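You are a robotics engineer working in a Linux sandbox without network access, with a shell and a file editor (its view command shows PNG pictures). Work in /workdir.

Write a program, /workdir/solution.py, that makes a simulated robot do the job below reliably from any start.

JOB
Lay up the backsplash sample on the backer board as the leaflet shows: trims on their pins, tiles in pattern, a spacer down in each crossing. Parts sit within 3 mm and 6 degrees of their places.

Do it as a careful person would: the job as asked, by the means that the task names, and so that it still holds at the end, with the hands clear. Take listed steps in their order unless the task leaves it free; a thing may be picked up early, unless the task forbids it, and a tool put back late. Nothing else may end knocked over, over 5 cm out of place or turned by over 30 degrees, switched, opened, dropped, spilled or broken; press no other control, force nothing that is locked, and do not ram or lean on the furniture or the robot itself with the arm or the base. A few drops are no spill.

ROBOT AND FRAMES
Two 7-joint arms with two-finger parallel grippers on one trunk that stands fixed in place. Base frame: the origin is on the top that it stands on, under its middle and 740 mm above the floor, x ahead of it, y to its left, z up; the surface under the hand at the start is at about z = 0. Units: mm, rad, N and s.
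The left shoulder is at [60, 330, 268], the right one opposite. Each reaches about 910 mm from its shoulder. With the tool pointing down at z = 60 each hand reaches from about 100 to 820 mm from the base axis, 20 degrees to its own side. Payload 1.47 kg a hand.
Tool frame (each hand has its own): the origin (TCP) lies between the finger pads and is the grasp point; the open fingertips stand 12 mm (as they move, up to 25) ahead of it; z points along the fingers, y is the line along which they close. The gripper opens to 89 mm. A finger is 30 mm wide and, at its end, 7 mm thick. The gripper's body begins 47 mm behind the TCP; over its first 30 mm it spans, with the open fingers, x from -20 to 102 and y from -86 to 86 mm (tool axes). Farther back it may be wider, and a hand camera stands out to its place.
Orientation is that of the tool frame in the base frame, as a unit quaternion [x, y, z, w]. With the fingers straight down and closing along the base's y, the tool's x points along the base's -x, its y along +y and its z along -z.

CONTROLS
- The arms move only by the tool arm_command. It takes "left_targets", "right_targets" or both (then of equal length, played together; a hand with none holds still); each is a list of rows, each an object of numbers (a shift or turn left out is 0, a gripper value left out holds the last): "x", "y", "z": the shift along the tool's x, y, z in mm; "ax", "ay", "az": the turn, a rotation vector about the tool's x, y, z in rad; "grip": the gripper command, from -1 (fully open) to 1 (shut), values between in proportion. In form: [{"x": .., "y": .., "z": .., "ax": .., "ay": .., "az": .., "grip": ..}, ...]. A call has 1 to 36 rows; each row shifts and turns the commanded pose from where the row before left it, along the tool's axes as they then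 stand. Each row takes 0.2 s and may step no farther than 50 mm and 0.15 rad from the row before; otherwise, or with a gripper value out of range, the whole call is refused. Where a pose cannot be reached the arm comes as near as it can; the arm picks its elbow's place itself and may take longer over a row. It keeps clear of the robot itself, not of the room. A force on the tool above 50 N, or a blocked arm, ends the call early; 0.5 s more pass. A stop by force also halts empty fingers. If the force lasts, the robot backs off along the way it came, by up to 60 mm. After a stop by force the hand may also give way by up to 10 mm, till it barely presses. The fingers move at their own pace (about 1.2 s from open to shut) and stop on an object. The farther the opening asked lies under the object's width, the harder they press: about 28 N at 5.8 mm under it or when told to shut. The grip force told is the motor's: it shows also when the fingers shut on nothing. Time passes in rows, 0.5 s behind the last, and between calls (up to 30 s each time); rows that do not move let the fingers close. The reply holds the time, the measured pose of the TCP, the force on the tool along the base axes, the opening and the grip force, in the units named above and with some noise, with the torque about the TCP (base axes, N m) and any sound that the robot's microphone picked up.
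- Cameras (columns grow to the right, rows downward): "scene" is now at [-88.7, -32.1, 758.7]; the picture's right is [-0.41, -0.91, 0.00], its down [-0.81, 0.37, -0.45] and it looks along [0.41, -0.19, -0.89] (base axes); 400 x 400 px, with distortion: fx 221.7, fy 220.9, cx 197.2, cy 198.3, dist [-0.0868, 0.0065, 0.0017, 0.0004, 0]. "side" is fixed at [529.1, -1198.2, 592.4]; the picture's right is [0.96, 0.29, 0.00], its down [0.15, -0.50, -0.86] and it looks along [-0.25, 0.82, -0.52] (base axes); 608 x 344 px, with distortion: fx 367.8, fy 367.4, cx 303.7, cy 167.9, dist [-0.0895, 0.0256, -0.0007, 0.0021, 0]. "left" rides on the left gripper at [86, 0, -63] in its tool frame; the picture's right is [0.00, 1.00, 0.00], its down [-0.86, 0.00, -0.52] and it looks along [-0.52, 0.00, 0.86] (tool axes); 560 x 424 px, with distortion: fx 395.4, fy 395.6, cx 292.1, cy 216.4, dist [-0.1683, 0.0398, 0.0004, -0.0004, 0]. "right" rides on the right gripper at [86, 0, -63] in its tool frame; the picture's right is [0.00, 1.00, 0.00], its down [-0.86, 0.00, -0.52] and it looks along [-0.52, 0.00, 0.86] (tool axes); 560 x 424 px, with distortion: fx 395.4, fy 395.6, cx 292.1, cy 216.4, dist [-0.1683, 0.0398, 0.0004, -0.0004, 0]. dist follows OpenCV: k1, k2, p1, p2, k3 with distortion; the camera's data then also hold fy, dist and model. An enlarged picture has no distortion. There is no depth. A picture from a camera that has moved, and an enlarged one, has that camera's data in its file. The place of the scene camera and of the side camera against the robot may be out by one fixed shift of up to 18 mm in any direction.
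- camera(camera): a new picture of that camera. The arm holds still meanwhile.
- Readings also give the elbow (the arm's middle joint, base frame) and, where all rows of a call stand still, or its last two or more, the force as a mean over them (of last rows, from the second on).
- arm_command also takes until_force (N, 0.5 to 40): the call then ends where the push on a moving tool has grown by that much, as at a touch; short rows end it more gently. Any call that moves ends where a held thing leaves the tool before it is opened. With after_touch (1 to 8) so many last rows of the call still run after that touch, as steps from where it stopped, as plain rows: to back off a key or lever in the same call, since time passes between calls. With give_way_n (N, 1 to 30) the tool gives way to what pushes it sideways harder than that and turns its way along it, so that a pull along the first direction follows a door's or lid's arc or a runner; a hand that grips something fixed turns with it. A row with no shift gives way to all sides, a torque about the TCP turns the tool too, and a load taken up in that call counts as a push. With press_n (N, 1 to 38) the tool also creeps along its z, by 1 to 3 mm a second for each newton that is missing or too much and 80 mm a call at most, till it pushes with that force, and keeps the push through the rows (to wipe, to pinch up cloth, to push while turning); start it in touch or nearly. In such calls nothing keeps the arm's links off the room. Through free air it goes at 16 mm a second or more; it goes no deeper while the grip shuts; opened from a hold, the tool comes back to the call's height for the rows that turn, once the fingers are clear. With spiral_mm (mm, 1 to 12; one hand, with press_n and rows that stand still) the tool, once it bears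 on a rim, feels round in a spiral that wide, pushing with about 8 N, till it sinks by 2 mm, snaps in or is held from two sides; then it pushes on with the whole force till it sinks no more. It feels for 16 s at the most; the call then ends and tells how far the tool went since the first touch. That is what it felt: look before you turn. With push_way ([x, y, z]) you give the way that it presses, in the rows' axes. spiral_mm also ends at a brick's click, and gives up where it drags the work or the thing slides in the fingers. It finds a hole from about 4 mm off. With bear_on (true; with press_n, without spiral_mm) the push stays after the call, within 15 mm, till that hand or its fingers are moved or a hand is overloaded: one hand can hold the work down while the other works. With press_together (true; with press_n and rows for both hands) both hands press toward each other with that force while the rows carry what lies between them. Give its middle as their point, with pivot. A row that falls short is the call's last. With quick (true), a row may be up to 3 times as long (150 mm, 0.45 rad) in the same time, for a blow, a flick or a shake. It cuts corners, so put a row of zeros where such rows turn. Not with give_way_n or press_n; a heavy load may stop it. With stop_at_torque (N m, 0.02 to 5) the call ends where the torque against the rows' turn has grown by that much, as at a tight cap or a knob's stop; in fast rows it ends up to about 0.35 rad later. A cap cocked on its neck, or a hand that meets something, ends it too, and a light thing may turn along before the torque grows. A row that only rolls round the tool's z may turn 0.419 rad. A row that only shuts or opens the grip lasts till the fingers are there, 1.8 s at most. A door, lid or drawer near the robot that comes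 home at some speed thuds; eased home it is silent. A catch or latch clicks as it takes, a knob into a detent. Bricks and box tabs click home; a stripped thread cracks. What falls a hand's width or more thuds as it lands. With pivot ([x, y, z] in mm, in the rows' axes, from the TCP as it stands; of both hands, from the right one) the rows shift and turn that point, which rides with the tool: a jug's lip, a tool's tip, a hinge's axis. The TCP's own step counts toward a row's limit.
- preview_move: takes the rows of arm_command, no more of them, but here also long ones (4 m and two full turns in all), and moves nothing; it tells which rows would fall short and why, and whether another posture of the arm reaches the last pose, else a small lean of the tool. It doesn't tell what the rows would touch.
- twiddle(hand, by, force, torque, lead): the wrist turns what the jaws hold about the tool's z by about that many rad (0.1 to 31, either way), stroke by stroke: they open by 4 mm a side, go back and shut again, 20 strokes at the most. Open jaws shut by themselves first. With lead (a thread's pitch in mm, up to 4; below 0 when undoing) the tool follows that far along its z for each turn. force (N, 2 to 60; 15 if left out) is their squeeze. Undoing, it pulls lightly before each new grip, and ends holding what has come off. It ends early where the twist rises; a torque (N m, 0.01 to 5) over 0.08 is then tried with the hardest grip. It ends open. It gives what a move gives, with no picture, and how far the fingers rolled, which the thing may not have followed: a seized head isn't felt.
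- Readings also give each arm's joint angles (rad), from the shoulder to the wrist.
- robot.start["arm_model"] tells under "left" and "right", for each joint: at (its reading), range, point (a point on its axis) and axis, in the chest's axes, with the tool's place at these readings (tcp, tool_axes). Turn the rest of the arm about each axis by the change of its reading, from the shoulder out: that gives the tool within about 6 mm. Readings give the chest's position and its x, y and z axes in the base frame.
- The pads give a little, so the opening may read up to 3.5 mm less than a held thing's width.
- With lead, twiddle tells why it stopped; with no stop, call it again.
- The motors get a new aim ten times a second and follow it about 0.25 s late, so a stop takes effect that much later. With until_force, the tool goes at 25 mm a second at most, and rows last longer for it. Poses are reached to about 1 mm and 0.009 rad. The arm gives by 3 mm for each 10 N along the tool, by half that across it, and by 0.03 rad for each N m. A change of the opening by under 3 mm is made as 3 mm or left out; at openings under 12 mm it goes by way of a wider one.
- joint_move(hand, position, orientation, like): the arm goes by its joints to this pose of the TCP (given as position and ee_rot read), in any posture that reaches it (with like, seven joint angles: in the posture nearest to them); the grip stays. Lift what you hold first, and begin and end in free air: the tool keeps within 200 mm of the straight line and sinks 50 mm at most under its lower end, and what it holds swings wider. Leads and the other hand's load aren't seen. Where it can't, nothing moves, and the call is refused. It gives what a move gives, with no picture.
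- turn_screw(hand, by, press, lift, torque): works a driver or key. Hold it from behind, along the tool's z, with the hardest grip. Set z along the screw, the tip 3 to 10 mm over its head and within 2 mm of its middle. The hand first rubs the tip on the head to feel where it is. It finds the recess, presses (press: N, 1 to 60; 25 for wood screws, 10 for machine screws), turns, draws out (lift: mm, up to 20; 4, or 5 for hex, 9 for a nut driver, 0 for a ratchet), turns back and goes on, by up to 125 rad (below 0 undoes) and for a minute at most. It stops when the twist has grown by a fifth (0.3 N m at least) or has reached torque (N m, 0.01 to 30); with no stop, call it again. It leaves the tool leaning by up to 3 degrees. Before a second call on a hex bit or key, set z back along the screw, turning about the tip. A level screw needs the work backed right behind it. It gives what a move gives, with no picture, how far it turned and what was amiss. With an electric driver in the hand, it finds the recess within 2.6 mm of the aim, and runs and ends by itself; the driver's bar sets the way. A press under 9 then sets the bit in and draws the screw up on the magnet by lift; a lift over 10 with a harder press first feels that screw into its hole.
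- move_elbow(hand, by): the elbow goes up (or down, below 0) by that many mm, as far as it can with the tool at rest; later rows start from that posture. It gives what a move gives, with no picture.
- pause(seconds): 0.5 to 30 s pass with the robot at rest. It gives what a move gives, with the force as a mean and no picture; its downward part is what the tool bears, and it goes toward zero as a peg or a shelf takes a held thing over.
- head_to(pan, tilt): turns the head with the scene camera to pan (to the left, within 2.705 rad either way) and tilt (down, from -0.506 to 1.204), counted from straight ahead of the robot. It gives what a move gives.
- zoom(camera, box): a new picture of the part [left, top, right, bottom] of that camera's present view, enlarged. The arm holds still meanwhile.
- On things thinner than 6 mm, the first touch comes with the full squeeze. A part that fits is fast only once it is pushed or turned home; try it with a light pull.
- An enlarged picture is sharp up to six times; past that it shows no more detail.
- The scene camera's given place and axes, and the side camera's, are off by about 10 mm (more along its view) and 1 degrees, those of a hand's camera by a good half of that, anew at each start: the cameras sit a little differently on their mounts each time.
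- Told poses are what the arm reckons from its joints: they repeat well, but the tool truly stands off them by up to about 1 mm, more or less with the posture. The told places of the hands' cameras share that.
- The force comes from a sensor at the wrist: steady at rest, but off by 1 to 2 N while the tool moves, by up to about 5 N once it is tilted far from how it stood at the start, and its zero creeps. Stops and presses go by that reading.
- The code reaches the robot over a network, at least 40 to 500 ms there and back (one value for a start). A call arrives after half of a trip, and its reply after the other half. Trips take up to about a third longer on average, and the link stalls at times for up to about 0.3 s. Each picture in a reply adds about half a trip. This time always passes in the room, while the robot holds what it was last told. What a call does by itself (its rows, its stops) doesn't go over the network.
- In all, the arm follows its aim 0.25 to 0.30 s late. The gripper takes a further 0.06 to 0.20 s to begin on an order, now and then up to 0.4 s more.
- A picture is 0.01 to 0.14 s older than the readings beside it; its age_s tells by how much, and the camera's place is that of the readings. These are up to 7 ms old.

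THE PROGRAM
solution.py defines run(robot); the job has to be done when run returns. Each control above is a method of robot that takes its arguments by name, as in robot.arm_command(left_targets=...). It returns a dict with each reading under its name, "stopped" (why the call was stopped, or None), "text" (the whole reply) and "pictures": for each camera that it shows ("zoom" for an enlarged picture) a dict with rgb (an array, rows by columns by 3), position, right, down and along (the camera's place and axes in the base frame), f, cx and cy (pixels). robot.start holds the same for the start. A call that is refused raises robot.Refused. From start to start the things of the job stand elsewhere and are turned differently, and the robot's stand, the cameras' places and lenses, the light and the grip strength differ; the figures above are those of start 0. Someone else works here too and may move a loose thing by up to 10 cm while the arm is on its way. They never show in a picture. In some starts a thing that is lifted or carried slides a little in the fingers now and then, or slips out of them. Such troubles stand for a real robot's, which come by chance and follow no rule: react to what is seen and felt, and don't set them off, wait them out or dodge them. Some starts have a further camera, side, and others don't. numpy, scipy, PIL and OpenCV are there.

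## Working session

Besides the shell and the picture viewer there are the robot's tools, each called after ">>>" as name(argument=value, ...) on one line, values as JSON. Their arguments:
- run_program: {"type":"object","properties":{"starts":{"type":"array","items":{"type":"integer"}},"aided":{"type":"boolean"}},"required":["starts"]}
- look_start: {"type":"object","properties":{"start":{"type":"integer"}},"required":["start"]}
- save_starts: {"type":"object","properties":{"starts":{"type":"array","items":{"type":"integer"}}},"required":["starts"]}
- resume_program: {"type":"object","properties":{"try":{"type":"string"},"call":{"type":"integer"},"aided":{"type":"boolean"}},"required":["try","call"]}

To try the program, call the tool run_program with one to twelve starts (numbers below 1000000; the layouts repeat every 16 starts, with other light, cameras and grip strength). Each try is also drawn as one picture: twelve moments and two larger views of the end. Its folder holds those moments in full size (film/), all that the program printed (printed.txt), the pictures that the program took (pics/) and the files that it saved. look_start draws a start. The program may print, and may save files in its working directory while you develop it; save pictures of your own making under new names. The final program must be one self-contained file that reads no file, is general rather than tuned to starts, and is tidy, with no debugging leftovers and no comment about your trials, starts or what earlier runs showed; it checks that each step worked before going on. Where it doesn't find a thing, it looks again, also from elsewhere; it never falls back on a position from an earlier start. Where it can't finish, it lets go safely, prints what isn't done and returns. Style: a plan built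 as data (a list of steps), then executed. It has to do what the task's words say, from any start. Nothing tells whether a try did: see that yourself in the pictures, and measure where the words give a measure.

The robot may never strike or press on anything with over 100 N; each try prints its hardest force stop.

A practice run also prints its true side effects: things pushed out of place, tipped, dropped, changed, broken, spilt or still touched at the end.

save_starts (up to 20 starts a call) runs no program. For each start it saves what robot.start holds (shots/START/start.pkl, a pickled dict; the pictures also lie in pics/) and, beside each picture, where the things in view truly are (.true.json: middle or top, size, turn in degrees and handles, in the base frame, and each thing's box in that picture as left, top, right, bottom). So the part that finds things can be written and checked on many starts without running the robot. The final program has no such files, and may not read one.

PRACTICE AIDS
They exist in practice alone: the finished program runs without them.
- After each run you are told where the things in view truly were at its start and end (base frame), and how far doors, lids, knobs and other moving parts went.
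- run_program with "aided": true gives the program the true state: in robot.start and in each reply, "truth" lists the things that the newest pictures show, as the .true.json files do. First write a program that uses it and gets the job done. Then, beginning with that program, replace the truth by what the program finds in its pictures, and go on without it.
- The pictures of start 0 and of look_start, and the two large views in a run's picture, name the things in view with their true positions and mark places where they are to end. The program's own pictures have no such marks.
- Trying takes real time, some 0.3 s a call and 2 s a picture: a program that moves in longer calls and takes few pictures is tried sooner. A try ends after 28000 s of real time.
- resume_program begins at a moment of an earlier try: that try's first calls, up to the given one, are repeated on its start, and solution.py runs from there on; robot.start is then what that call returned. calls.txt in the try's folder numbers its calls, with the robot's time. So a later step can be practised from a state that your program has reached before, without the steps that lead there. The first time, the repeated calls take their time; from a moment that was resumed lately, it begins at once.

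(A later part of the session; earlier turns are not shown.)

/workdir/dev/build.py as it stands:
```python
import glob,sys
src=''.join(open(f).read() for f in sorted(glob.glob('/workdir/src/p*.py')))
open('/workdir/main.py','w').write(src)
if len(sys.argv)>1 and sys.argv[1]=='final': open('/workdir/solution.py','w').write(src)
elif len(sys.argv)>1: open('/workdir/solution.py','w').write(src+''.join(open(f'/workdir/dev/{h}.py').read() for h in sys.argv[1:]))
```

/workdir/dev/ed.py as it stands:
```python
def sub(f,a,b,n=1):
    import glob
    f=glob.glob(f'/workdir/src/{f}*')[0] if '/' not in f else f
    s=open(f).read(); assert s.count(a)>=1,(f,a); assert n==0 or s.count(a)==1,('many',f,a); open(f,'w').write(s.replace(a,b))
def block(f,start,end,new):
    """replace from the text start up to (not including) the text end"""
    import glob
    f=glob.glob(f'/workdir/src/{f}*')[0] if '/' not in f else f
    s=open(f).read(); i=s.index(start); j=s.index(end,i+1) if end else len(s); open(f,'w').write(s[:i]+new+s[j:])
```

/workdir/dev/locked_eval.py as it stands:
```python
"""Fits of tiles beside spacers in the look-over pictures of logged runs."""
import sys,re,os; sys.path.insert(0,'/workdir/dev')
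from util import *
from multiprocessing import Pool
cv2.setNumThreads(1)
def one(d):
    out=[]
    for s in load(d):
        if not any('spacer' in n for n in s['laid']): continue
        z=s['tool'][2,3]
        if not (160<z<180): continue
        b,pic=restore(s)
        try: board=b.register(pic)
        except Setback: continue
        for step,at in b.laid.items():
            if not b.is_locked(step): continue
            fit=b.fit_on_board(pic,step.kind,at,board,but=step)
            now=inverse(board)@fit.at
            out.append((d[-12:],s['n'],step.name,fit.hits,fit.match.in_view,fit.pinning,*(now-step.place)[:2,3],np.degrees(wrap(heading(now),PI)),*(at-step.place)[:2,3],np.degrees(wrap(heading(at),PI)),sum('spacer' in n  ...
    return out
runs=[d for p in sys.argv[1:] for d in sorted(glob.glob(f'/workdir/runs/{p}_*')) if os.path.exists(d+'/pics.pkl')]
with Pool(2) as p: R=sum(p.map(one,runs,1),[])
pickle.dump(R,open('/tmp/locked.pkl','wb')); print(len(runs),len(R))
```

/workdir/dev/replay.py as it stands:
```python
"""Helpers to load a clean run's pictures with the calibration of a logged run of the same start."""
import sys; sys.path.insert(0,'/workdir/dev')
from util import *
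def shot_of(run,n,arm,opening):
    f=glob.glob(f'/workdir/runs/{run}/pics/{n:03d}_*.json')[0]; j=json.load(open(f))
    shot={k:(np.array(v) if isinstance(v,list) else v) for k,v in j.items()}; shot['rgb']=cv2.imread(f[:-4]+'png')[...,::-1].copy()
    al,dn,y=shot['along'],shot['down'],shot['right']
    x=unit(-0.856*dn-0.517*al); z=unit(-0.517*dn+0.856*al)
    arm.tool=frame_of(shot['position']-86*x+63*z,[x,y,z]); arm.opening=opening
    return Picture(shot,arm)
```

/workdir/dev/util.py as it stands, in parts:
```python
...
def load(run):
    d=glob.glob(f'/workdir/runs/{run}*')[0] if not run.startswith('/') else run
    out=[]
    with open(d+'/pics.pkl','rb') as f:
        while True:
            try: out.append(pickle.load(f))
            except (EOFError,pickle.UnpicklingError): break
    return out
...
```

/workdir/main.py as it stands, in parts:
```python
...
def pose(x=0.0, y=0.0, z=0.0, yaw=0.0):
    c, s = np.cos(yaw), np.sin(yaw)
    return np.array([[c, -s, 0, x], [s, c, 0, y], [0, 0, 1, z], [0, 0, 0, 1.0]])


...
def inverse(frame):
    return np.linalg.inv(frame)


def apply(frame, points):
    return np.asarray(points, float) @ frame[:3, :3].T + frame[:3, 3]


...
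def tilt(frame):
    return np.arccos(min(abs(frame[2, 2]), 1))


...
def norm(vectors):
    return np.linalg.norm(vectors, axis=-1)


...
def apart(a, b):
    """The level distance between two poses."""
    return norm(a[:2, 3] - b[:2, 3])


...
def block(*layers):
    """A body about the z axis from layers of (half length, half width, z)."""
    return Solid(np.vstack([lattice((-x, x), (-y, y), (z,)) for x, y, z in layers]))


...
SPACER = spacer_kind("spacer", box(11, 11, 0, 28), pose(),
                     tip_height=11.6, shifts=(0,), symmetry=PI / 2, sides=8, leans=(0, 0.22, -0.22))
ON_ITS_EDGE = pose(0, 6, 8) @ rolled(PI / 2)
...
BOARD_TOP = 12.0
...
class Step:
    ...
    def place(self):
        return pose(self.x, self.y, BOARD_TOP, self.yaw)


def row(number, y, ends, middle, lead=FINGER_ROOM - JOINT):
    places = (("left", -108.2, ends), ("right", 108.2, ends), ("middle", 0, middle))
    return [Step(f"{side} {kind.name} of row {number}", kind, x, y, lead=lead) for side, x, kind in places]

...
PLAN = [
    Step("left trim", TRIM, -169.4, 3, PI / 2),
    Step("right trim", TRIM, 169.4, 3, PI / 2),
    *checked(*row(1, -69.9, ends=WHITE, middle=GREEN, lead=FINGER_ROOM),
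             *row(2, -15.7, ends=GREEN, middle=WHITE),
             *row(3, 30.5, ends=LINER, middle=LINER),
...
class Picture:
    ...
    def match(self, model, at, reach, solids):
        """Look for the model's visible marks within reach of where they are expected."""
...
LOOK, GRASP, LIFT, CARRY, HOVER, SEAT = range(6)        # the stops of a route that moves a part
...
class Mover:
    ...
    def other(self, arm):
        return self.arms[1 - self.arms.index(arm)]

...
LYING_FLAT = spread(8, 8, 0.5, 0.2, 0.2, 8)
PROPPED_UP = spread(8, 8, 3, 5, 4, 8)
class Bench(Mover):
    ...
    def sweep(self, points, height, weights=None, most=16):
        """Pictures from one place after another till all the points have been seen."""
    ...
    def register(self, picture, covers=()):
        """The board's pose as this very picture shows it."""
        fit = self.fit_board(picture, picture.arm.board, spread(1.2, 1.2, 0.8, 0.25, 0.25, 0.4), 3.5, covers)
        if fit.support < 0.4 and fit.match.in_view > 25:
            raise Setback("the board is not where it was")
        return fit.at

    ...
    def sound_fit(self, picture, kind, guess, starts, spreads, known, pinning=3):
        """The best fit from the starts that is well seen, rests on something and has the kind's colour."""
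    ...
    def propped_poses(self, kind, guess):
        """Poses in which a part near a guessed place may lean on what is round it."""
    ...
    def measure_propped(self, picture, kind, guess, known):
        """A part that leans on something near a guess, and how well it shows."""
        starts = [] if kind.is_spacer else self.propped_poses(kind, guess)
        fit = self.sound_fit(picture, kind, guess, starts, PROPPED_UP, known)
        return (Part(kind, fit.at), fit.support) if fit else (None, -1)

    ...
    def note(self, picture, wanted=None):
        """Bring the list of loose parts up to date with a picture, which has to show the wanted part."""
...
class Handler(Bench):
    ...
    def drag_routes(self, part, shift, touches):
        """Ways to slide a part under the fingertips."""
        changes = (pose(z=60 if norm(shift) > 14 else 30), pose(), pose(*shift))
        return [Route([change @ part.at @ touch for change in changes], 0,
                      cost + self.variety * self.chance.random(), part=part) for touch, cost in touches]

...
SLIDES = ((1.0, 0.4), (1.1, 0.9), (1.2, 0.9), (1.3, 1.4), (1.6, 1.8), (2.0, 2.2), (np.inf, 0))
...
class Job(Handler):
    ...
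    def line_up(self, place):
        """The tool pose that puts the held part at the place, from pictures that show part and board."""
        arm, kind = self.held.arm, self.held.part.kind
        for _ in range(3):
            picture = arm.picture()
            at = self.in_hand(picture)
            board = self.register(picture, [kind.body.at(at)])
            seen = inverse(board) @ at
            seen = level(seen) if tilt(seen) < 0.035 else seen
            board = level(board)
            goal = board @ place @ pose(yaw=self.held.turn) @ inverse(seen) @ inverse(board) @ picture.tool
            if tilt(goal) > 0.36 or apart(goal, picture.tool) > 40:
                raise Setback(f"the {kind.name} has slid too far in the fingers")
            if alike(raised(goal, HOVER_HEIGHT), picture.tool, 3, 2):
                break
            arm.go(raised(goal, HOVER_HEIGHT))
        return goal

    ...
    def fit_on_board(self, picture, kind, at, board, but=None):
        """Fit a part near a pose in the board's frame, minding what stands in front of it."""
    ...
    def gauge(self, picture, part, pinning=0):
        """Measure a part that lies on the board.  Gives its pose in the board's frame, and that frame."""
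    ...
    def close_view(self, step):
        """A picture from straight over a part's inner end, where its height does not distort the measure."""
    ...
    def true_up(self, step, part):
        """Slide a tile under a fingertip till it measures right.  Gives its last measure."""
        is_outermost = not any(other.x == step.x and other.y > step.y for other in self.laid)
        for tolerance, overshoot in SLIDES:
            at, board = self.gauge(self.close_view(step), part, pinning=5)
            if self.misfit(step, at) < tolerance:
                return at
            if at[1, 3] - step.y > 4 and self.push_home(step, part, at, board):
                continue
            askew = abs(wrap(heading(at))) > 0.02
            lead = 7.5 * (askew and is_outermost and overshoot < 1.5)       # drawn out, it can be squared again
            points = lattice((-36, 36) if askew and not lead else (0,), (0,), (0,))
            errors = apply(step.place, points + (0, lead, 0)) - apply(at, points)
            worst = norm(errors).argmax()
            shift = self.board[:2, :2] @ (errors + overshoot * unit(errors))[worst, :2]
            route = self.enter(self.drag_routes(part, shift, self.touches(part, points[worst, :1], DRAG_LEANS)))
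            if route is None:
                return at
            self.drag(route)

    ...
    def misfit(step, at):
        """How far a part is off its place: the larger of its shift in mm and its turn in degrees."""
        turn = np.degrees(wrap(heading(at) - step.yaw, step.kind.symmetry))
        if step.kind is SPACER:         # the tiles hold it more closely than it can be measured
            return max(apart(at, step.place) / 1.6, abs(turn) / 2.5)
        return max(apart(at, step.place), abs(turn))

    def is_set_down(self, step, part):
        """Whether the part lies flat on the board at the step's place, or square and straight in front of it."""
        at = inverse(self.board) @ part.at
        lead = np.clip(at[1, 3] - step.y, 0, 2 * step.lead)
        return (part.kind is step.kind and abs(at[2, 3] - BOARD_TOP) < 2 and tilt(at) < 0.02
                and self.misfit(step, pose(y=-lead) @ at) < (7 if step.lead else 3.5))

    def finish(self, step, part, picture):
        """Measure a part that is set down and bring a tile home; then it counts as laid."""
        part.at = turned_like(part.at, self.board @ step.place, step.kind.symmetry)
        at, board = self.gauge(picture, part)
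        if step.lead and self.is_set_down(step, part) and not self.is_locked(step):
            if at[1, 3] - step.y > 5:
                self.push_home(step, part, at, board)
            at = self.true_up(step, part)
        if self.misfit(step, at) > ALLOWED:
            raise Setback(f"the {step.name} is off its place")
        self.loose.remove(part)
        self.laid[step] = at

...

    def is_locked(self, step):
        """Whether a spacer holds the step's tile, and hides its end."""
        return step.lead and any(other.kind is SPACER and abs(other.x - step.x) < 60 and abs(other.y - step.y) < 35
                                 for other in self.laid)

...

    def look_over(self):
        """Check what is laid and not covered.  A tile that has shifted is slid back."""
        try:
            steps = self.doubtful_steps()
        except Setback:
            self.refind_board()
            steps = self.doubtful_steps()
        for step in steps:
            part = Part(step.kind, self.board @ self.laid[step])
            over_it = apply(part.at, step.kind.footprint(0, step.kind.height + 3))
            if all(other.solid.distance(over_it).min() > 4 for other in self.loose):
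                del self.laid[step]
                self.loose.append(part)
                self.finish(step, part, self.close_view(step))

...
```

```bash
cd /workdir && W=200 V=1 dev/L 040_start624 2>/dev/null | grep -n "c62[0-9]\|c63[0-9]\|c64[0-9]" | head -70
```

```text
1072:[ 897.8 c620] . arm_c l 10 (117.0,-120.8,37.6 y0.9) w 26.0 F [0.4, -1.3, 1.0] {'until_force': 5} 
1073:[ 897.8 c620] feel_down by 28.0 short 0.5
1074:[ 899.6 c621] . arm_c l 1 (117.0,-120.8,37.5 y0.9) w 14.0 F [0.6, -1.3, 1.3] 
1075:[ 899.6 c621] pick_up spacer (117.0,-120.9,0.0 y1.3) hold (-0.0,0.0,37.5 y-0.0) w 14.0
1076:[ 905.1 c622] . arm_c l 24 (313.1,-220.2,82.1 y-0.5) w 14.0 F [0.6, -1.2, 0.8] 
1077:[ 906.6 c623] . arm_c l 1 (313.3,-220.4,63.6 y-0.5) w 14.0 F [0.8, -1.4, 1.1] {'until_force': 10} 
1078:[ 906.6 c624] picture #148 left
1079:[ 906.6 c624] in_hand #148 hold (1.0,0.4,37.5 y2.3) 27/28 pin14
1080:[ 906.6 c624] fit_board #148 hits 470/539 pin189 d [ 0.65 0.75 -0.22 0.07 0.04 -0.01]
1081:[ 908.0 c625] . arm_c l 1 (317.0,-221.3,64.3 y1.3) w 14.0 F [0.6, -1.5, 1.2] 
1082:[ 908.0 c626] picture #149 left
1083:[ 908.0 c626] in_hand #149 hold (0.9,0.7,37.5 y1.5) 28/28 pin15
1084:[ 908.0 c626] fit_board #149 hits 473/555 pin196 d [ 0.62 0.77 -0.19 0.08 -0. -0. ]
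1085:[ 908.0 c626] line_up goal (315.9,-221.0,49.7 y0.4) from (317.0,-221.3,64.3 y1.3)
1086:[ 909.4 c627] . arm_c l 1 (315.6,-220.9,61.9 y0.5) w 14.0 F [0.4, -1.5, 1.2] 
1087:[ 911.3 c628] . arm_c l 6 (316.5,-221.3,49.1 y0.5) w 14.0 F [-0.2, 0.6, 6.7] {'until_force': 7} 
1088:[ 911.3 c628] feel_down by 15.0 short 2.4
1089:[ 912.9 c629] . arm_c l 1 (316.5,-221.5,49.0 y0.5) w 18.1 F [0.9, -1.4, 1.2] 
1090:[ 914.0 c630] . arm_c l 1 (316.2,-220.4,70.5 y0.5) w 18.1 F [0.6, -1.5, 1.2] 
1091:[ 914.0 c631] picture #150 left
1092:[ 914.0 c631] fit_board #150 hits 414/579 pin186 d [ 0.35 0.68 -0.38 0.01 0.14 0.02]
1093:[ 914.0 c631] gauge #150 spacer (-53.3,11.3,12.0 y-1.3) 45/51 pin22
1094:[ 914.0 c631] finish ----- left spacer over row 2
1095:[ 914.0 c631] lay ===== left spacer over row 2: (-53.3,11.3,12.0 y-1.3) misfit 0.52 [cpu 2.24]
1096:[ 915.6 c632] . arm_c l 1 (316.0,-220.2,99.6 y0.5) w 18.1 F [0.6, -1.4, 1.3] 
1097:[ 917.4 c633] . joint l 0 (274.8,-129.1,370.5 y0.3) w 18.1 F [0.8, -1.6, 1.0] dq 0.01 
1098:[ 920.3 c634] . joint l 0 (522.5,235.7,383.1 y32.0 tilt-0.5,0.4) w 18.1 F [0.7, -1.4, 1.4] dq 0.42 
1099:[ 923.6 c635] . joint l 0 (384.9,621.2,393.5 y63.3 tilt-0.6,0.6) w 18.1 F [0.9, -1.6, 1.0] dq 0.05 
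1100:[ 925.7 c636] . joint l 0 (24.9,727.9,399.7 y94.9) w 18.1 F [1.0, -1.5, 1.1] dq 0.06 
1101:[ 926.9 c637] . arm_c r 1 (25.3,-728.4,400.0 y-94.9) w 26.0 F [0.0, -0.8, -0.2] 
1102:[ 929.6 c638] . joint r 0 (472.9,-466.3,99.0 y73.2) w 26.0 F [-0.4, -0.7, -0.3] dq 0.04 
1103:[ 929.6 c639] enter 576 routes -> right cost 0.8 (473.1,-466.8,100.0 y73.0) (473.1,-466.8,37.1 y73.0) (473.1,-466.8,82.1 y73.0) (312.2,-329.2,82.1 y89.2) (312.2,-329.2,64.1 y89.2) (312.2,-329.2,49.1 y
1104:[ 929.6 c640] picture #151 right
1105:[ 929.6 c640] note wanted (472.4,-466.9,0.0 y73.1) #151 green:0 white:0 blue :0 trim:0 space:3
1106:[ 931.4 c641] . arm_c r 1 (473.0,-466.6,99.5 y72.9) w 26.0 F [-0.3, -1.1, 0.0] 
1107:[ 931.4 c642] enter 192 routes -> right cost 0.8 (472.4,-466.9,100.0 y73.1) (472.4,-466.9,37.1 y73.1) (472.4,-466.9,82.1 y73.1) (312.2,-329.2,82.1 y89.2) (312.2,-329.2,64.1 y89.2) (312.2,-329.2,49.1 y
1108:[ 932.5 c643] . arm_c r 1 (472.5,-467.1,65.0 y72.9) w 26.0 F [-0.1, -0.6, -0.5] 
1109:[ 932.5 c644] picture #152 right
1110:[ 932.5 c644] note wanted (472.4,-467.0,0.0 y72.9) #152 green:0 white:0 blue :0 trim:0 space:3
1111:[ 935.8 c645] . arm_c r 10 (472.4,-466.5,37.6 y72.9) w 26.0 F [-0.4, -0.8, 0.0] {'until_force': 5} 
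1112:[ 935.8 c645] feel_down by 28.0 short 0.5
1113:[ 937.9 c646] . arm_c r 1 (472.4,-466.5,37.7 y72.9) w 14.0 F [-0.4, -0.9, 0.1] 
1114:[ 937.9 c646] pick_up spacer (472.4,-467.0,0.0 y72.9) hold (0.0,0.0,37.7 y-0.0) w 14.0
1115:[ 943.0 c647] . arm_c r 22 (311.9,-329.5,81.5 y89.2) w 14.0 F [0.0, -0.8, -0.2] 
1116:[ 944.5 c648] . arm_c r 1 (312.2,-329.7,64.1 y89.2) w 14.0 F [-0.3, -0.6, -0.3] {'until_force': 10} 
1117:[ 944.5 c649] picture #153 right
1118:[ 944.5 c649] in_hand #153 hold (0.8,0.1,37.7 y0.0) 35/44 pin23
1119:[ 944.5 c649] fit_board #153 hits 237/344 pin67 d [ 0.57 0.55 -1.53 0.3 0.98 0.34]
```

```bash
cd /workdir && cat src/p5_mover.py && cat src/p4_arm.py | sed -n 1,263p
```

```text
# ------------------------------------------------------------------------------ motion planning

TALLEST = 290.0             # nothing on the bench stands higher
SAFE_HEIGHT = 350.0         # of the TCP
LOOK_HEIGHT = 100.0
CARRY_HEIGHT = 45.0         # of a carried part's underside
WIDE_BERTH = 25.0           # room left to tall things in passing, if it can be had
NARROW_BERTH = 10.0
RELEASE = 4.0               # the fingers open by this much to let a part go
LOOK, GRASP, LIFT, CARRY, HOVER, SEAT = range(6)        # the stops of a route that moves a part


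def carried_along(frames, balls):
    """Where balls that ride with a frame are for each of its poses."""
    centres = np.einsum("...ij,bj->...bi", frames[..., :3, :3], balls[:, :3]) + frames[..., None, :3, 3]
    return np.concatenate([centres, np.broadcast_to(balls[:, 3:], (*centres.shape[:-1], 1))], axis=-1)


def gap(moving, fixed):
    """The least gap between two sets of balls, for each pose of the moving set."""
    return (norm(moving[:, :, None, :3] - fixed[:, :3]) - moving[..., 3:] - fixed[:, 3]).min(axis=(1, 2))


@dataclass
class Route:
    """One of the ways to do a manoeuvre: tool poses to pass, and what the hand does on them."""
    stops: list
    opening: float
    cost: float = 0.0
    arm: Arm = None             # None leaves the choice free
    part: Part = None           # the part that the fingers may touch
    hold: np.ndarray = None     # the tool in the part's frame, if the part is carried
    turn: float = 0.0           # which of the part's like turns it is set down in
    legs: list = field(default_factory=list)

    def balls(self, stop):
        """The hand and its load on the way to a stop."""
        if self.hold is None or stop <= LIFT:
            return hand_balls(self.opening)
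        if stop == SEAT:
            return hand_balls(self.part.kind.width + RELEASE)
        half = self.part.kind.body.half
        spans = [np.linspace(-h + 7, h - 7, int(h / 8) + 1) for h in half[:2]]
        centres = apply(inverse(self.hold), lattice(*spans, (10,)))
        return np.vstack([hand_balls(self.part.kind.width), np.c_[centres, np.full(len(centres), 10)]])


class Mover:
    """Moves one arm at a time clear of the bench's things, with the other one parked."""

    def __init__(self, robot):
        self.arms = [Arm(robot, side) for side in ("left", "right")]
        self.active = None
        self.tall = list(HEAD_POST)
        self.worktop = None         # the area known to hold nothing but the board and the parts
        self.dead_ends = []         # postures to which no way was found

    def low_things(self, but=None):
        return []

    def add_to_worktop(self, points):
        known = [] if self.worktop is None else self.worktop.points[self.worktop.vertices]
        self.worktop = ConvexHull([*known, *points[:, :2]])

    def off_worktop(self, points):
        """How far the points lie outside the worktop; below zero inside it."""
        if self.worktop is None:
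            return np.full(points.shape[:-1], np.inf)
        return (points[..., :2] @ self.worktop.equations[:, :2].T + self.worktop.equations[:, 2]).max(axis=-1)

    def other(self, arm):
        return self.arms[1 - self.arms.index(arm)]

    def tall_slack(self, hand):
        """The room that the hand's balls have left to the tall things, at each of its poses."""
        room = [(solid.distance(hand[..., :3]) - hand[..., 3]).min(axis=1) - 6 for solid in self.tall]
        return np.min(room + [gap(hand, arm.column) for arm in self.arms], axis=0)

    def hand_slack(self, hand, spare):
        """The room that the hand's balls have left at each pose: to tall things, and to low ones."""
        centres, radii = hand[..., :3], hand[..., 3]
        low = [centres[..., 2] - np.clip(2.2 * (self.off_worktop(centres) - 60), 0.5, TALLEST)]
        if (centres[..., 2] - radii).min() < 50:
            low += [solid.distance(centres) for solid in self.low_things(spare)]
        return self.tall_slack(hand), (np.min(low, axis=0) - radii).min(axis=1)

    def berth(self, path, balls):
        """How widely the hand passes the tall things all along a path.  Near its ends, less room is as good."""
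        hand = carried_along(np.array(path), balls)
        hand = np.concatenate(np.linspace(hand[:-1], hand[1:], 4, axis=1)[:, 1:])
        places = hand[..., :2].mean(axis=1)
        from_ends = np.minimum(norm(places - places[0]), norm(places - places[-1]))
        return min(WIDE_BERTH, *self.tall_slack(hand) / np.clip(from_ends / 100, 0.001, 1))

    def slack(self, arm, postures, balls, spare=None):
        """The room that the whole arm has left in each posture, with the other arm at its rest."""
        hand, links = carried_along(arm.tool_at(postures), balls), arm.link_balls(postures)
        tall, low = self.hand_slack(hand, spare)
        room = [solid.distance(links[..., :3]) - 10 for solid in self.tall]
        room.append(links[..., 2] - np.clip(110 + self.off_worktop(links), 45, 110))
        other = self.other(arm)
        resting = np.vstack([other.link_balls(other.rest),
                             carried_along(other.tool_at(other.rest), hand_balls(WIDEST))])
        return np.min([tall, (np.min(room, axis=0) - links[..., 3]).min(axis=1),
                       gap(links, resting) - 20, gap(hand, resting) - 20], axis=0), low

    def swings_clear(self, arm, start, end, margin):
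        """Whether a move by the joints is free, with the margin away from its ends."""
        postures = np.linspace(start, end, int(np.abs(end - start).max() / 0.025) + 2)
        tall, low = self.slack(arm, postures, hand_balls(arm.opening))
        places = arm.tool_at(postures)[:, :3, 3]
        from_ends = np.minimum(norm(places - places[0]), norm(places - places[-1]))
        needed = margin * np.minimum(from_ends / 100, 1) + min(tall[0], low[0], 0) - 0.1
        sunk = min(places[0, 2], places[-1, 2]) - places[:, 2].min()
        return (np.minimum(tall, low) >= needed).all() and sunk < 45

    @staticmethod
    def postures_round(arm, posture, sideways):
        """Postures above a given one and, if so wished, beside it."""
        tool = arm.tool_at(posture)
        radius, bearing = arm.polar(tool)
        radii = np.unique([radius, *np.clip([radius - 100, radius + 130], 300, 530)])
        places = [(r, bearing, z) for z in (SAFE_HEIGHT + 20, 300, 210, 130) if z > tool[2, 3] for r in radii]
        if sideways:
            places += [(r, bearing + aside / r, tool[2, 3] + 20) for r in radii for aside in (-150, -60, 60, 150)]
        ways = [arm.solve(arm.polar_pose(*place, heading(tool)), posture, still=(4,)) for place in places]
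        ways += [arm.posture(arm.polar_pose(r, bearing, SAFE_HEIGHT + 25, yaw), UPRIGHT_WRIST)
                 for r, yaw in ((np.clip(radius, 300, 530), heading(tool)), (330, bearing))]
        return [way for way in ways if arm.allows(way)]

    @staticmethod
    def postures_between(arm, start, end):
        """Postures on the direct way by the joints, with the hand lifted where that way dips."""
        ways = [arm.solve(at_height(arm.tool_at(way), SAFE_HEIGHT + 40), way) for way in np.linspace(start, end, 6)]
        return [way for way in ways if arm.allows(way)]

    def chain(self, arm, end):
        """The shortest list of postures by which the arm can swing to the end, or None."""
        for margin, sideways in ((25, False), (6, False), (6, True)):
            chains, unreached = [[arm.angles]], None
            for chain in chains:
                if self.swings_clear(arm, chain[-1], end, margin):
                    return [*chain, end]
                if unreached is None:
                    unreached = [way for each in (arm.angles, end) for way in self.postures_round(arm, each, sideways)]
                    if sideways:
                        unreached += arm.trail[-8:] + self.postures_between(arm, arm.angles, end)
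                free = [self.swings_clear(arm, chain[-1], way, margin) for way in unreached]
                chains += [[*chain, way] for way in itertools.compress(unreached, free)]
                unreached = [way for way, reached in zip(unreached, free) if not reached]
        return None

    def travel(self, arm, angles, goal):
        """Take the empty hand to the goal by the joints.  Tells whether that worked."""
        chain = self.chain(arm, angles)
        if chain is None:
            self.dead_ends.append(angles)
            return False
        arm.trail += chain
        postures = []
        for start, end in zip(chain, chain[1:]):
            postures += list(np.linspace(start, end, int(abs(end[0] - start[0]) / 1.3) + 2)[1:])
        return all(arm.swing(posture, arm.tool_at(posture)) for posture in postures[:-1]) and arm.swing(angles, goal)

    def withdraw(self, arm, height=LOOK_HEIGHT):
        if arm.aim[2, 3] < height - 5:
            arm.gets_along([at_height(arm.aim, height)])

    def park(self, arm):
        self.withdraw(arm)
        for bearing in np.sign(arm.base[1]) * np.radians((95, 75, 115)):
            goal = arm.polar_pose(400, bearing, SAFE_HEIGHT + 50, bearing)
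            if self.travel(arm, arm.posture(goal, UPRIGHT_WRIST), goal):
                arm.rest = arm.angles
                return True
        return False

    def leg(self, arm, angles, start, end, balls, spare):
        """The roomiest free path between two tool poses and the posture at its end, or None."""
        rated = [max(((self.berth([start, *path], balls), path) for path in group), key=lambda entry: entry[0])
                 for group in arm.paths(start, end, angles)]
        for berth, path in sorted(rated, key=lambda entry: -entry[0]):
            postures = arm.track(path, angles) if berth >= NARROW_BERTH else None
            if postures is not None and np.min(self.slack(arm, postures, balls, spare)) >= 0:
                return path, postures[-1]
        return None, None

    def trace(self, arm, angles, route, start):
        """Go through a route in thought.  Gives its legs as lists of poses, or None."""
        legs = []
        for stop, ends in enumerate(zip([start, *route.stops], route.stops)):
            path, angles = self.leg(arm, angles, *ends, route.balls(stop), route.part)
            if path is None:
                return None
            legs.append(path)
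        return legs

    def candidates(self, routes):
        """Routes with an arm and a wrist (None: as it stands), the most comfortable first."""
        ranked = []
        for route in routes:
            wrists = [stop @ pose(z=-WRIST_LENGTH) for stop in route.stops]
            farthest = 728 + 100 * max(tilt(stop) for stop in route.stops)
            for arm in [route.arm] if route.arm else self.arms:
                radii, bearings = np.transpose([arm.polar(wrist) for wrist in wrists])
                if radii.min() < 110 or radii.max() > farthest or np.abs(bearings).max() > 2.9:
                    continue
                cost = route.cost + 2 * (arm is not self.active) + max(radii.max() - 640, 0) / 50
                cramped = max(260 - radii.min(), 0) / 25
                first = route.stops[0]
                if (arm is self.active and apart(first, arm.aim) < 130 and abs((first - arm.aim)[2, 3]) < 130
                        and abs(wrap(heading(first) - heading(arm.aim))) < 0.8):
                    ranked.append((cost - 1.5 + min(cramped, 1), route, arm, None))
                if radii.min() > 195:
                    twisted = np.abs(wrap(bearings - [heading(stop) for stop in route.stops])).max()
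                    ranked.append((cost + cramped + max(twisted - 2.4, 0), route, arm, UPRIGHT_WRIST))
                if radii.max() < 570 and first[2, 3] < 260:
                    ranked += [(cost + 4, route, arm, wrist) for wrist in FLIPPED_WRISTS]
        return [entry[1:] for entry in sorted(ranked, key=lambda entry: entry[0])]

    def ways(self, routes):
        """The routes that can be done, each with its arm and first posture, best first."""
        fitting = {}
        for route, arm, wrist in self.candidates(routes):
            if id(route) not in fitting:
                fitting[id(route)] = all(
                    np.min(self.hand_slack(carried_along(stop[None], route.balls(k)), route.part)) >= 0
                    for k, stop in enumerate(route.stops))
            if not fitting[id(route)]:
                continue
            angles = arm.angles if wrist is None else arm.posture(route.stops[0], wrist)
            if angles is None or wrist is not None and any(norm(angles - end) < 0.1 for end in self.dead_ends):
                continue
            legs = self.trace(arm, angles, route, arm.aim if wrist is None else route.stops[0])
            if legs:
                yield replace(route, arm=arm, legs=legs), None if wrist is None else angles

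    def possible(self, routes):
        return next(self.ways(routes), None) is not None

    def enter(self, routes):
        """Bring a hand to the first stop of the best route.  Gives that route, or None."""
        for route, angles in itertools.islice(self.ways(routes), 8):
            arm = route.arm
            if self.active not in (None, arm) and not self.park(self.active):
                raise Setback("an arm cannot be parked")
            self.active = arm
            if angles is None:
                arm.trail.append(arm.angles)
                arrived = arm.gets_along(route.legs[0], opening=route.opening)
            else:
                self.withdraw(arm, min(LOOK_HEIGHT, route.stops[0][2, 3]))
                if abs(arm.opening - route.opening) > 4:
                    arm.set_opening(route.opening)
                arrived = self.travel(arm, angles, route.stops[0])
            if arrived and abs(arm.opening - route.opening) > 4:
                arm.set_opening(route.opening)
            if arrived and (len(route.legs) == 1 or arm.reaches(route.legs[1:])):
                return route
        return None


# ---------------------------------------------------------------------------------------- arms

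WIDEST = 88.9
FINGER_THICKNESS = 7.7
FINGER_WIDTH = 25.0                 # near its tip
WRIST_LENGTH = 247.0                # from the TCP back to the sixth joint
UPRIGHT_WRIST = 0.0
FLIPPED_WRISTS = (2.8, -2.8)        # angles of the fifth joint with which the hand gets close to its base
UPPER_ARM = (*((along, 0, 50) for along in range(0, 251, 50)), *((along, 75, 50) for along in (0, 55, 110)))
FOREARM = (*((back, 0, 52) for back in range(0, 351, 50)), (0, -52, 40), (50, -52, 36), (100, -35, 36))
HEAD_POST = (box(56, 38, 0, 125).at(pose(-30)), box(62, 35, 0, 860).at(pose(-70)))


def fingertip(opening):
    """How far the fingertips stand ahead of the TCP."""
    return np.interp(opening, (0, 15, 33, 50, 67, 89), (24.6, 25.6, 25.3, 23.5, 20, 13))


def finger_shapes(opening):
    """The two fingers in the tool's frame, a little larger than they are."""
    tip = fingertip(opening)
    layers = ((12, 10, tip + 1.5), (17, 17, tip - 14), (17, 32, -47))
    return [Solid(np.vstack([lattice((-x, x), side * (opening / 2 + np.array([-1.2, y])), (z,))
                             for x, y, z in layers])) for side in (-1, 1)]


def hand_balls(opening):
    """Balls (x, y, z, radius) in the tool's frame that fill the gripper and its camera."""
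    tip, y = fingertip(opening), opening / 2
    finger = [(x, y + 4, tip - 4, 4) for x in (-9, -3, 3, 9)]
    finger += [ball for x in (-7, 7) for ball in ((x, y + 7.5, tip - 16, 7), (x, y + 7, tip - 24, 9))]
    finger += [(0, y + 13, tip - 48, 19), (0, max(y + 18, 40), -62, 24), (0, 22, -105, 38)]
    body = [(86, 0, -68, 23), (84, 0, -80, 20), (55, 0, -90, 28), (-40, 0, -96, 24), (-40, 0, -114, 24),
            (0, -48, -172, 16), (0, 0, -150, 42), (0, 0, -195, 42), (0, 0, -247, 48)]
    return np.array([(x, side * y, z, r) for x, y, z, r in finger for side in (-1, 1)] + body)


class Arm:
    """One arm: its kinematics, its latest readings and its moves."""

    def __init__(self, robot, side):
        self.robot, self.side = robot, side
        model = robot.start["arm_model"][side]
        chest = frame_of(robot.start["chest position"], robot.start["chest axes"])
        self.zero, self.limits = np.array(model["at"]), np.array(model["range"])
        self.pivots = apply(chest, model["point"])
        self.axes = unit(np.array(model["axis"]) @ chest[:3, :3].T)
        self.tool_at_zero = chest @ frame_of(model["tcp"], model["tool_axes"])
        self.screws = np.zeros((7, 4, 4))
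        self.screws[:, :3, :3] = np.cross(np.eye(3), self.axes[:, None])
        self.screws[:, :3, 3] = np.cross(self.pivots, self.axes)
        self.base = self.pivots[0, :2]
        self.sense = np.sign(self.axes[0, 2])
        self.column = np.array([(*self.base, 30 + 40 * k, r) for k, r in enumerate((90, 90, 78, 76, 72, 64, 56))])
        self.column_shape = drum((70, -1), (66, 40), (62, 330)).at(pose(*self.base))
        self.mount = np.eye(4)                          # the camera's true place from its told one
        self.grey = np.log([118, 110, 98])              # the board as this camera shows it
        self.board = None                               # the board as this arm reckons it
        self.read(robot.start)
        self.aim = self.tool                            # the commanded pose, which rows go on from
        self.rest = self.angles                         # its posture while the other arm works
        self.trail = []                                 # postures that it came by, as a way back

    # Kinematics.

    def links(self, angles):
        turn = (np.asarray(angles) - self.zero)[..., None, None]
        frames = np.eye(4) + np.sin(turn) * self.screws + (1 - np.cos(turn)) * (self.screws @ self.screws)
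        for k in range(1, 7):
            frames[..., k, :, :] = frames[..., k - 1, :, :] @ frames[..., k, :, :]
        return frames

    def joint_places(self, frames):
        return np.einsum("...kij,kj->...ki", frames[..., :3, :3], self.pivots) + frames[..., :3, 3]

    def tool_at(self, angles):
        return self.links(angles)[..., 6, :, :] @ self.tool_at_zero

    def solve(self, goal, angles, still=()):
        """The nearest joint angles that reach the goal without moving the joints named in still."""
        angles = np.array(angles, float)
        for _ in range(30):
            frames = self.links(angles)
            tool = frames[6] @ self.tool_at_zero
            error = np.concatenate([(goal - tool)[:3, 3] / 300,
                                    cv2.Rodrigues(goal[:3, :3] @ tool[:3, :3].T)[0].ravel()])
            if norm(error) < 1e-3:
                return angles
            axes = np.einsum("kij,kj->ki", frames[:, :3, :3], self.axes)
            slope = np.hstack([np.cross(axes, tool[:3, 3] - self.joint_places(frames)) / 300, axes])
            slope[list(still)] = 0
            move = slope @ np.linalg.solve(slope.T @ slope + 1e-4 * np.eye(6), error)
            angles += move * min(1, 0.4 / np.abs(move).max())
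        return None

    def allows(self, angles):
        return angles is not None and (np.abs(angles - self.limits.mean(axis=1))
                                       < np.ptp(self.limits, axis=1) / 2 - 0.025).all()

    def polar(self, frame):
        x, y = frame[:2, 3] - self.base
        return np.hypot(x, y), np.arctan2(y, x)

    def polar_pose(self, radius, bearing, z, yaw):
        x, y = self.base + radius * np.array([np.cos(bearing), np.sin(bearing)])
        return pose(x, y, z, yaw) @ FINGERS_DOWN

    def posture(self, goal, wrist):
        """Joint angles for the goal with the elbow up and the fifth joint at the given angle."""
        bearing = self.polar(goal)[1]
        roll = wrap(self.sense * (bearing - heading(goal)) + wrist)
        bend = 1.2 if wrist == UPRIGHT_WRIST else -0.5
        angles = self.solve(goal, (self.sense * bearing, 0, 0, 2.0, wrist, bend, roll), still=(4,))
        if angles is not None:
            angles[6] = wrap(angles[6])
        return angles if self.allows(angles) else None

    def track(self, path, angles):
        """The postures that the arm goes through along a path, or None if it cannot."""
        postures = []
        for goal in path:
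            free = self.solve(goal, angles)
            angles = free if self.allows(free) else self.solve(goal, angles, still=(4,))
            if not self.allows(angles):
                return None
            postures.append(angles)
        return np.array(postures)

    def paths(self, start, end, angles):
        """Groups of like ways for the tool between two poses; long ones swing round the arm's base."""
        (r0, b0), (r1, b1) = self.polar(start), self.polar(end)
        roll = wrap(angles[6] + self.sense * (b1 - b0 - heading(end) + heading(start))) - angles[6]
        turn = b1 - b0 - self.sense * roll
        if apart(start, end) < 190 and abs(turn) < 0.8:
            return [[between(start, end, 30, 0.14)]]

        def curve(middle, bulge):
            sweep = max(r0, r1, middle) * (abs(b1 - b0) + abs(bulge))
            count = int(max(np.hypot(abs(r0 - middle) + abs(r1 - middle), sweep) / 26, abs(turn) / 0.135)) + 2
            path = []
            for share in np.linspace(0, 1, count)[1:-1]:
                weights = np.array([1, 3, 3, 1]) * share ** np.arange(4) * (1 - share) ** np.arange(4)[::-1]
                radius, bearing = weights @ [(r0, b0), (middle, b0 + bulge), (middle, b1 + bulge), (r1, b1)]
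                z = start[2, 3] + (end - start)[2, 3] * share
                path.append(self.polar_pose(radius, bearing, z, heading(start) + turn * share))
            return [*path, end]

        return [[curve(middle, bulge) for bulge in (0, 0.2, -0.2)] for middle in ((r0 + r1) / 2, r0, r1, 200, 450, 620)]

    def link_balls(self, postures):
        """Balls (x, y, z, radius) along the upper arm and the forearm, with their one-sided brackets."""
        frames = self.links(postures)
        _, shoulder, _, elbow, _, wrist, _ = np.moveaxis(self.joint_places(frames), -2, 0)
        axes = self.sense * np.einsum("...kij,kj->k...i", frames[..., :3, :3], self.axes)
        balls = [(shoulder + along * axes[2] + aside * axes[1], radius) for along, aside, radius in UPPER_ARM]
        balls += [(elbow + aside * axes[3], 48) for aside in (-66, -20, 28)]
        balls += [(wrist - back * axes[4] + aside * axes[5], radius) for back, aside, radius in FOREARM]
        return np.stack([np.insert(centre, 3, radius, axis=-1) for centre, radius in balls], axis=-2)

    # Readings and moves.

    def read(self, reply):
        turn = Rotation.from_quat(reply[f"{self.side}_ee_rot"]).as_matrix()
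        self.tool = frame_of(reply[f"{self.side}_position"], turn.T)
        self.angles = np.array(reply[f"{self.side}_joint angles"])
        self.opening = reply[f"{self.side}_width"]
        self.stopped = reply["stopped"]

    def rows(self, path):
        steps = [untwist(inverse(a) @ b) for a, b in zip([self.aim, *path], path)]
        return [dict(zip(("x", "y", "z", "ax", "ay", "az"), map(float, step))) for step in steps]

    def follow(self, stops, step=42.0, opening=None, **options):
        """Move the tool straight from stop to stop.  Tells whether nothing stopped it."""
        path = [self.aim]
        for stop in stops:
            path += between(path[-1], stop, step, 0.145)
        for first in range(1, len(path), 36):
            part = path[first:first + 36]
            rows = self.rows(part)
            if opening is not None:
                rows[0]["grip"] = self.grip_value(opening)
            self.read(self.robot.arm_command(**{f"{self.side}_targets": rows}, **options))
            if self.stopped:
                self.take_up_aim([self.aim, *part])
                return False
            self.aim = part[-1]
        return True

    def take_up_aim(self, path):
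        """After a stop, the commanded pose lies on the path as far as the tool got."""
        dense = [goal for a, b in zip(path, path[1:]) for goal in between(a, b, 0.5, 0.005)]
        gaps = [norm(untwist(inverse(goal) @ self.tool) * (1, 1, 1, 100, 100, 100)) for goal in dense]
        self.aim = dense[np.argmin(gaps)] if min(gaps) < 2.5 else self.tool

    def go(self, *stops, **options):
        """Move the tool through free air, and see that it arrives."""
        goal = stops[-1]
        for way in (stops, [goal]):
            if self.follow(way, **options) and not alike(goal, self.tool, 3, 1.7):      # it may still be on its way
                self.read(self.robot.pause(seconds=1))
            if self.stopped:
                break
            if alike(goal, self.tool, 3, 1.7):
                return
            self.aim = self.tool
            if not alike(goal, self.tool, 15, 6):
                break
        raise Setback(f"the {self.side} hand did not get where it was sent")

    def gets_along(self, stops, **options):
        try:
            self.go(*stops, **options)
        except Setback:
            return False
        return True

    def go_exactly(self, goal):
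        """Go to the goal, and make up for it if the tool comes to rest beside it."""
        self.go(goal)
        off = self.tool[:2, 3] - goal[:2, 3]
        if norm(off) > 0.6:
            self.aim = pose(*off * 0.7) @ self.aim
            self.go(goal)

    def feel_down(self, by, force, slowly=3):
        """Lower the tool, the last bit slowly, till it meets something.  Tells how far short of by it stopped."""
        goal = raised(self.aim, -by)
        path = between(self.aim, raised(goal, min(slowly, by - 0.5)), 3.5, 1)
        self.follow(path + between(path[-1], goal, 1.51, 1), step=3.6, until_force=force)
        return self.tool[2, 3] - goal[2, 3]

    @staticmethod
    def grip_value(opening):
        return float(np.clip(1 - 2 * opening / WIDEST, -1, 1))

    def set_opening(self, opening):
        self.read(self.robot.arm_command(**{f"{self.side}_targets": [{"grip": self.grip_value(opening)}]}))

    def reaches(self, legs):
        """Ask the robot whether it can take the tool along the legs of a route."""
        path, ends = sum(legs, []), np.cumsum([len(leg) for leg in legs]) - 1
        picks = np.union1d(ends, np.linspace(0, ends[-1], 37 - len(legs)).round().astype(int))
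        reply = self.robot.preview_move(**{f"{self.side}_targets": self.rows([path[k] for k in picks])})
        return "fall short" not in reply["text"]

    def swing(self, angles, goal):
        """Go by the joints to the goal, in the given posture.  Tells whether that worked."""
        turn = Rotation.from_matrix(goal[:3, :3]).as_quat()
        try:
            self.read(self.robot.joint_move(hand=self.side, position=goal[:3, 3].tolist(),
                                            orientation=turn.tolist(), like=np.asarray(angles).tolist()))
        except self.robot.Refused:
            return False
        arrived = not self.stopped and norm((self.tool - goal)[:3, 3]) < 3
        self.aim = goal if arrived else self.tool
        # With the upper arm upright, the first and the third joint may stand in for each other.
        return arrived and np.abs(np.delete(self.angles - angles, (0, 2))).max() < 0.5

    def picture(self):
        return Picture(self.robot.camera(camera=self.side)["pictures"][self.side], self)
```

```bash
cd /workdir && cp -r src /tmp/src_039 && cat > /tmp/e1.py <<'EOF'
import sys; sys.path.insert(0,'/workdir/dev')
from ed import *
# 1. tiles beside spacers are checked and slid back too
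sub('p8','''        is_outermost = not any(other.x == step.x and other.y > step.y for other in self.laid)
        for tolerance, overshoot in SLIDES:
            at, board = self.gauge(self.close_view(step), part, pinning=5)
            if self.misfit(step, at) < tolerance:
                return at
''','''        is_outermost = not any(other.x == step.x and other.y > step.y for other in self.laid)
        is_screened = self.is_screened(step)
        for tolerance, overshoot in SLIDES:
            at, board = self.gauge(self.close_view(step), part, pinning=2 if is_screened else 5)
            if self.misfit(step, at) < tolerance + 0.7 * is_screened:
                return at
''')
sub('p8',"if step.lead and self.is_set_down(step, part) and not self.is_locked(step):","if step.lead and self.is_set_down(step, part):")
block('p8','    def is_locked(self, step):','    def look_over(self):','''    def is_screened(self, step):
        """Whether a spacer hides part of the step's tile, so that it is measured less well."""
        return any(spacer.adjoins(step) for spacer in self.laid)

    def doubtful_steps(self):
        """The steps whose parts lie poorly, or look shifted in a picture of the board and right in none."""
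        self.viewpoints, doubted, cleared = [], set(), set()
        for picture in self.sweep(apply(self.board, [at[:3, 3] for at in self.laid.values()]), 170, most=4):
            board = self.register(picture)
            self.note(picture)
            for step, at in self.laid.items():
                fit, is_screened = self.fit_on_board(picture, step.kind, at, board, but=step), self.is_screened(step)
                limit = max(2.6 if is_screened else 2.2, self.misfit(step, at) + 0.7)
                shifted = self.misfit(step, inverse(board) @ fit.at) > limit and (fit.pinning > 3 or not is_screened)
                if fit.support < 0.4 or shifted:
                    doubted.update([step] * (fit.match.in_view > 30))
                elif fit.hits > 20 and fit.pinning > 3:
                    cleared.add(step)
        poor = {step for step, at in self.laid.items()
                if step.lead and self.misfit(step, at) > 1.4 and not self.is_screened(step)}
        return [step for step in PLAN if step in (doubted - cleared) | poor]

''')
sub('p2','''        return pose(self.x, self.y, BOARD_TOP, self.yaw)
''','''        return pose(self.x, self.y, BOARD_TOP, self.yaw)

    def adjoins(self, other):
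        """Whether this is a spacer and the other one of the four tiles round it."""
        return self.kind is SPACER and other.lead > 0 and abs(other.x - self.x) < 60 and abs(other.y - self.y) < 35
''')
# 2. a spacer is taken with a leaning hand rather than dragged along the lean
sub('p2',"leans=(0, 0.22, -0.22))","leans=(0, 0.22, -0.22, 0.36, -0.36))")
sub('p8',"if tilt(goal) > 0.36 or apart(goal, picture.tool) > 40:","if tilt(goal) > tilt(self.held.stops[SEAT]) + 0.36 or apart(goal, picture.tool) > 40:")
sub('p7','''        """Ways to slide a part under the fingertips."""
        changes''','''        """Ways to slide a part under the fingertips.  A spacer follows leaning fingers only sideways."""
        touches = [(touch, cost) for touch, cost in touches
                   if part.kind is not SPACER or abs((part.at @ touch)[:2, 2] @ shift) <= 0.15 * norm(shift)]
        changes''')
# 3. a propped part that is known
sub('p6','''        starts = [] if kind.is_spacer else self.propped_poses(kind, guess)
        fit = self.sound_fit(picture, kind, guess, starts, PROPPED_UP, known)
''','''        starts = [] if kind.is_spacer else list(self.propped_poses(kind, guess))
        fit = self.sound_fit(picture, kind, guess, starts, PROPPED_UP, known)
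        if fit is None and known:       # a glint can lead the free fit astray
            fit = self.sound_fit(picture, kind, guess, starts[:2], LYING_FLAT, known)
''')
EOF
python3 /tmp/e1.py && python3 dev/build.py && awk 'length>120' main.py; grep -n is_locked src/* dev/*.py; cat /tmp/le2.py
```

```text
dev/locked_eval.py:16:            if not b.is_locked(step): continue
import pickle,numpy as np,collections
np.set_printoptions(precision=1,suppress=True,linewidth=200)
R=pickle.load(open('/tmp/locked.pkl','rb'))
print('624:')
for r in [r for r in R if '624' in r[0] and r[2].startswith('middle blue')][:8]: print(r[1],int(r[3]),r[4],int(r[5]),np.array(r[6:]))
# groups of consecutive pictures
groups=collections.defaultdict(lambda:collections.defaultdict(list)); last={}
for r in R:
    g,n=last.get(r[0],(0,-9))
    if r[1]>n+1: g+=1
    last[r[0]]=(g,r[1]); groups[(r[0],g)][r[2]].append(r)
print(len(groups),'groups')
for thr in (2.2,2.5,2.8):
  for pin in (3,):
    bad=[]
    for k,T in groups.items():
        for name,rs in T.items():
            m=lambda r:max(np.hypot(r[6],r[7]),abs(r[8]))
            doubted=any(m(r)>thr and r[4]>30 and r[5]>pin for r in rs)
            cleared=any(m(r)<=thr and r[3]>20 and r[5]>pin for r in rs)
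            if doubted and not cleared: bad.append((k[0][-3:],k[1],name[:-9][:12],name[-1],round(min(m(r) for r in rs if r[5]>pin),1)))
    print(thr,pin,len([b for b in bad if b[0]!='624']),bad[:40])
```

```bash
cd /workdir && sed -i 's/is_locked/is_screened/' dev/locked_eval.py && cat > /tmp/le3.py <<'EOF'
import pickle,numpy as np,collections
R=pickle.load(open('/tmp/locked.pkl','rb'))
groups=collections.defaultdict(lambda:collections.defaultdict(list)); last={}
for r in R:
    g,n=last.get(r[0],(0,-9))
    if r[1]>n+1: g+=1
    last[r[0]]=(g,r[1]); groups[(r[0],g)][r[2]].append(r)
print(len(groups),'groups')
for thr in (2.4,2.6,2.8):
    bad=[]
    for k,T in groups.items():
        for name,rs in T.items():
            m=lambda r:max(np.hypot(r[6],r[7]),abs(r[8]))
            sh=lambda r:m(r)>thr and r[5]>3
            low=lambda r:r[3]/max(r[4],1)<0.4
            doubted=any((sh(r) or low(r)) and r[4]>30 for r in rs)
            cleared=any(not(sh(r) or low(r)) and r[3]>20 and r[5]>3 for r in rs)
            if doubted and not cleared: bad.append((k[0][-3:],k[1],name[:-9][:12],name[-1],[(int(r[3]),r[4],int(r[5]),round(m(r),1)) for r in rs]))
    print(thr,len([b for b in bad if b[0]!='624']))
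    if thr==2.6:
        for b in bad:
            if b[0]!='624': print(b)
EOF
python3 /tmp/le3.py
cat > /tmp/t608.py <<'EOF'
import sys; sys.path.insert(0,'/workdir/dev')
from replay import *
S=load('040_start608')
s=[x for x in S if len(x['laid'])==9][0]
for n in (465,466,467):
    print(n, glob.glob(f'/workdir/runs/039_start608/pics/{n:03d}_*.json'))
EOF
python3 /tmp/t608.py; ls -t /tmp/*.py | head -20
```

```text
67 groups
2.4 6
2.6 6
('315', 1, 'left blue li', '3', [(59, 59, 0, np.float64(0.4)), (27, 29, 0, np.float64(0.4)), (56, 65, 4, np.float64(2.8))])
('315', 3, 'left blue li', '3', [(60, 60, 0, np.float64(0.4)), (31, 32, 0, np.float64(0.4)), (58, 65, 4, np.float64(2.7))])
('315', 6, 'left blue li', '3', [(60, 60, 0, np.float64(0.4)), (29, 31, 0, np.float64(0.4)), (51, 65, 4, np.float64(2.7))])
('309', 1, 'left white t', '1', [(35, 35, 6, np.float64(3.1)), (14, 14, 3, np.float64(2.4)), (39, 67, 3, np.float64(0.8)), (53, 53, 22, np.float64(2.7))])
('324', 1, 'right white ', '1', [(35, 35, 7, np.float64(2.7)), (40, 56, 6, np.float64(3.1)), (29, 29, 0, np.float64(2.0))])
('327', 1, 'left white t', '4', [(64, 64, 9, np.float64(2.7)), (63, 63, 11, np.float64(3.8)), (46, 46, 0, np.float64(0.9))])
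2.8 0
465 []
466 ['/workdir/runs/039_start608/pics/466_right.json']
467 []
/tmp/t608.py
/tmp/le3.py
/tmp/e1.py
/tmp/t.py
/tmp/drags.py
/tmp/le2.py
/tmp/le.py
/tmp/truth039.py
/tmp/final_039.py
/tmp/g.py
/tmp/miss.py
/tmp/c357.py
/tmp/b.py
/tmp/a.py
/tmp/e.py
/tmp/yaw.py
/tmp/dragstats.py
/tmp/t4.py
/tmp/t3.py
/tmp/t2.py
```

```bash
cd /workdir && export OMP_NUM_THREADS=1 && cat /tmp/t.py | head -30
```

```text
import sys; sys.path.insert(0,'/workdir/dev')
from replay import *
S=[s for s in load('040_start608') if len(s['laid'])==9 and s['side']=='right']
b,_=restore(S[0]); arm=b.active
b.loose=[p for p in b.loose if not (p.kind is LINER and p.at[0,3]>250)]
def Q(T): return P(inverse(b.board)@T)+' rp '+str(np.degrees(untwist(inverse(level(T))@T)[3:5]).round(1))
for n in (458,460,462): b.note(shot_of('039_start608',n,arm,88.9))
part=[p for p in b.loose if b.on_board(p)][0]; at0=part.at; print(Q(at0), Q(b.resting(LINER,at0,b.low_things(part))))
ims=[]
for n in (466,497):
    pic=shot_of('039_start608',n,arm,46)
    reg=b.register(pic); print('board',untwist(inverse(arm.board)@reg)*(1,1,1,57,57,57), 'eye',apply(inverse(b.board),pic.eye))
    solids=b.screens()+b.surroundings(LINER,at0)[0]
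    fits=[pic.fit(LINER.model,g,sp,7,solids) for g,sp in ((at0,PROPPED_UP),(at_height(level(at0),12),LYING_FLAT),(b.resting(LINER,at0,b.low_things(part)),spread(8,8,0.3,0.3,0.3,8)))]
    for f in fits:
        print(n,Q(f.at),f.hits,f.match.in_view,np.sqrt(np.mean(np.minimum(pic.errors(f.match,f.at)**2,9))).round(2))
        im=draw(pic,[(f,(255,0,255))],scale=2)[30:680,380:840]; ims.append(im)
sheet(ims,cols=3,out='/tmp/v.png',labels=['propped','flat','resting']*2)
```

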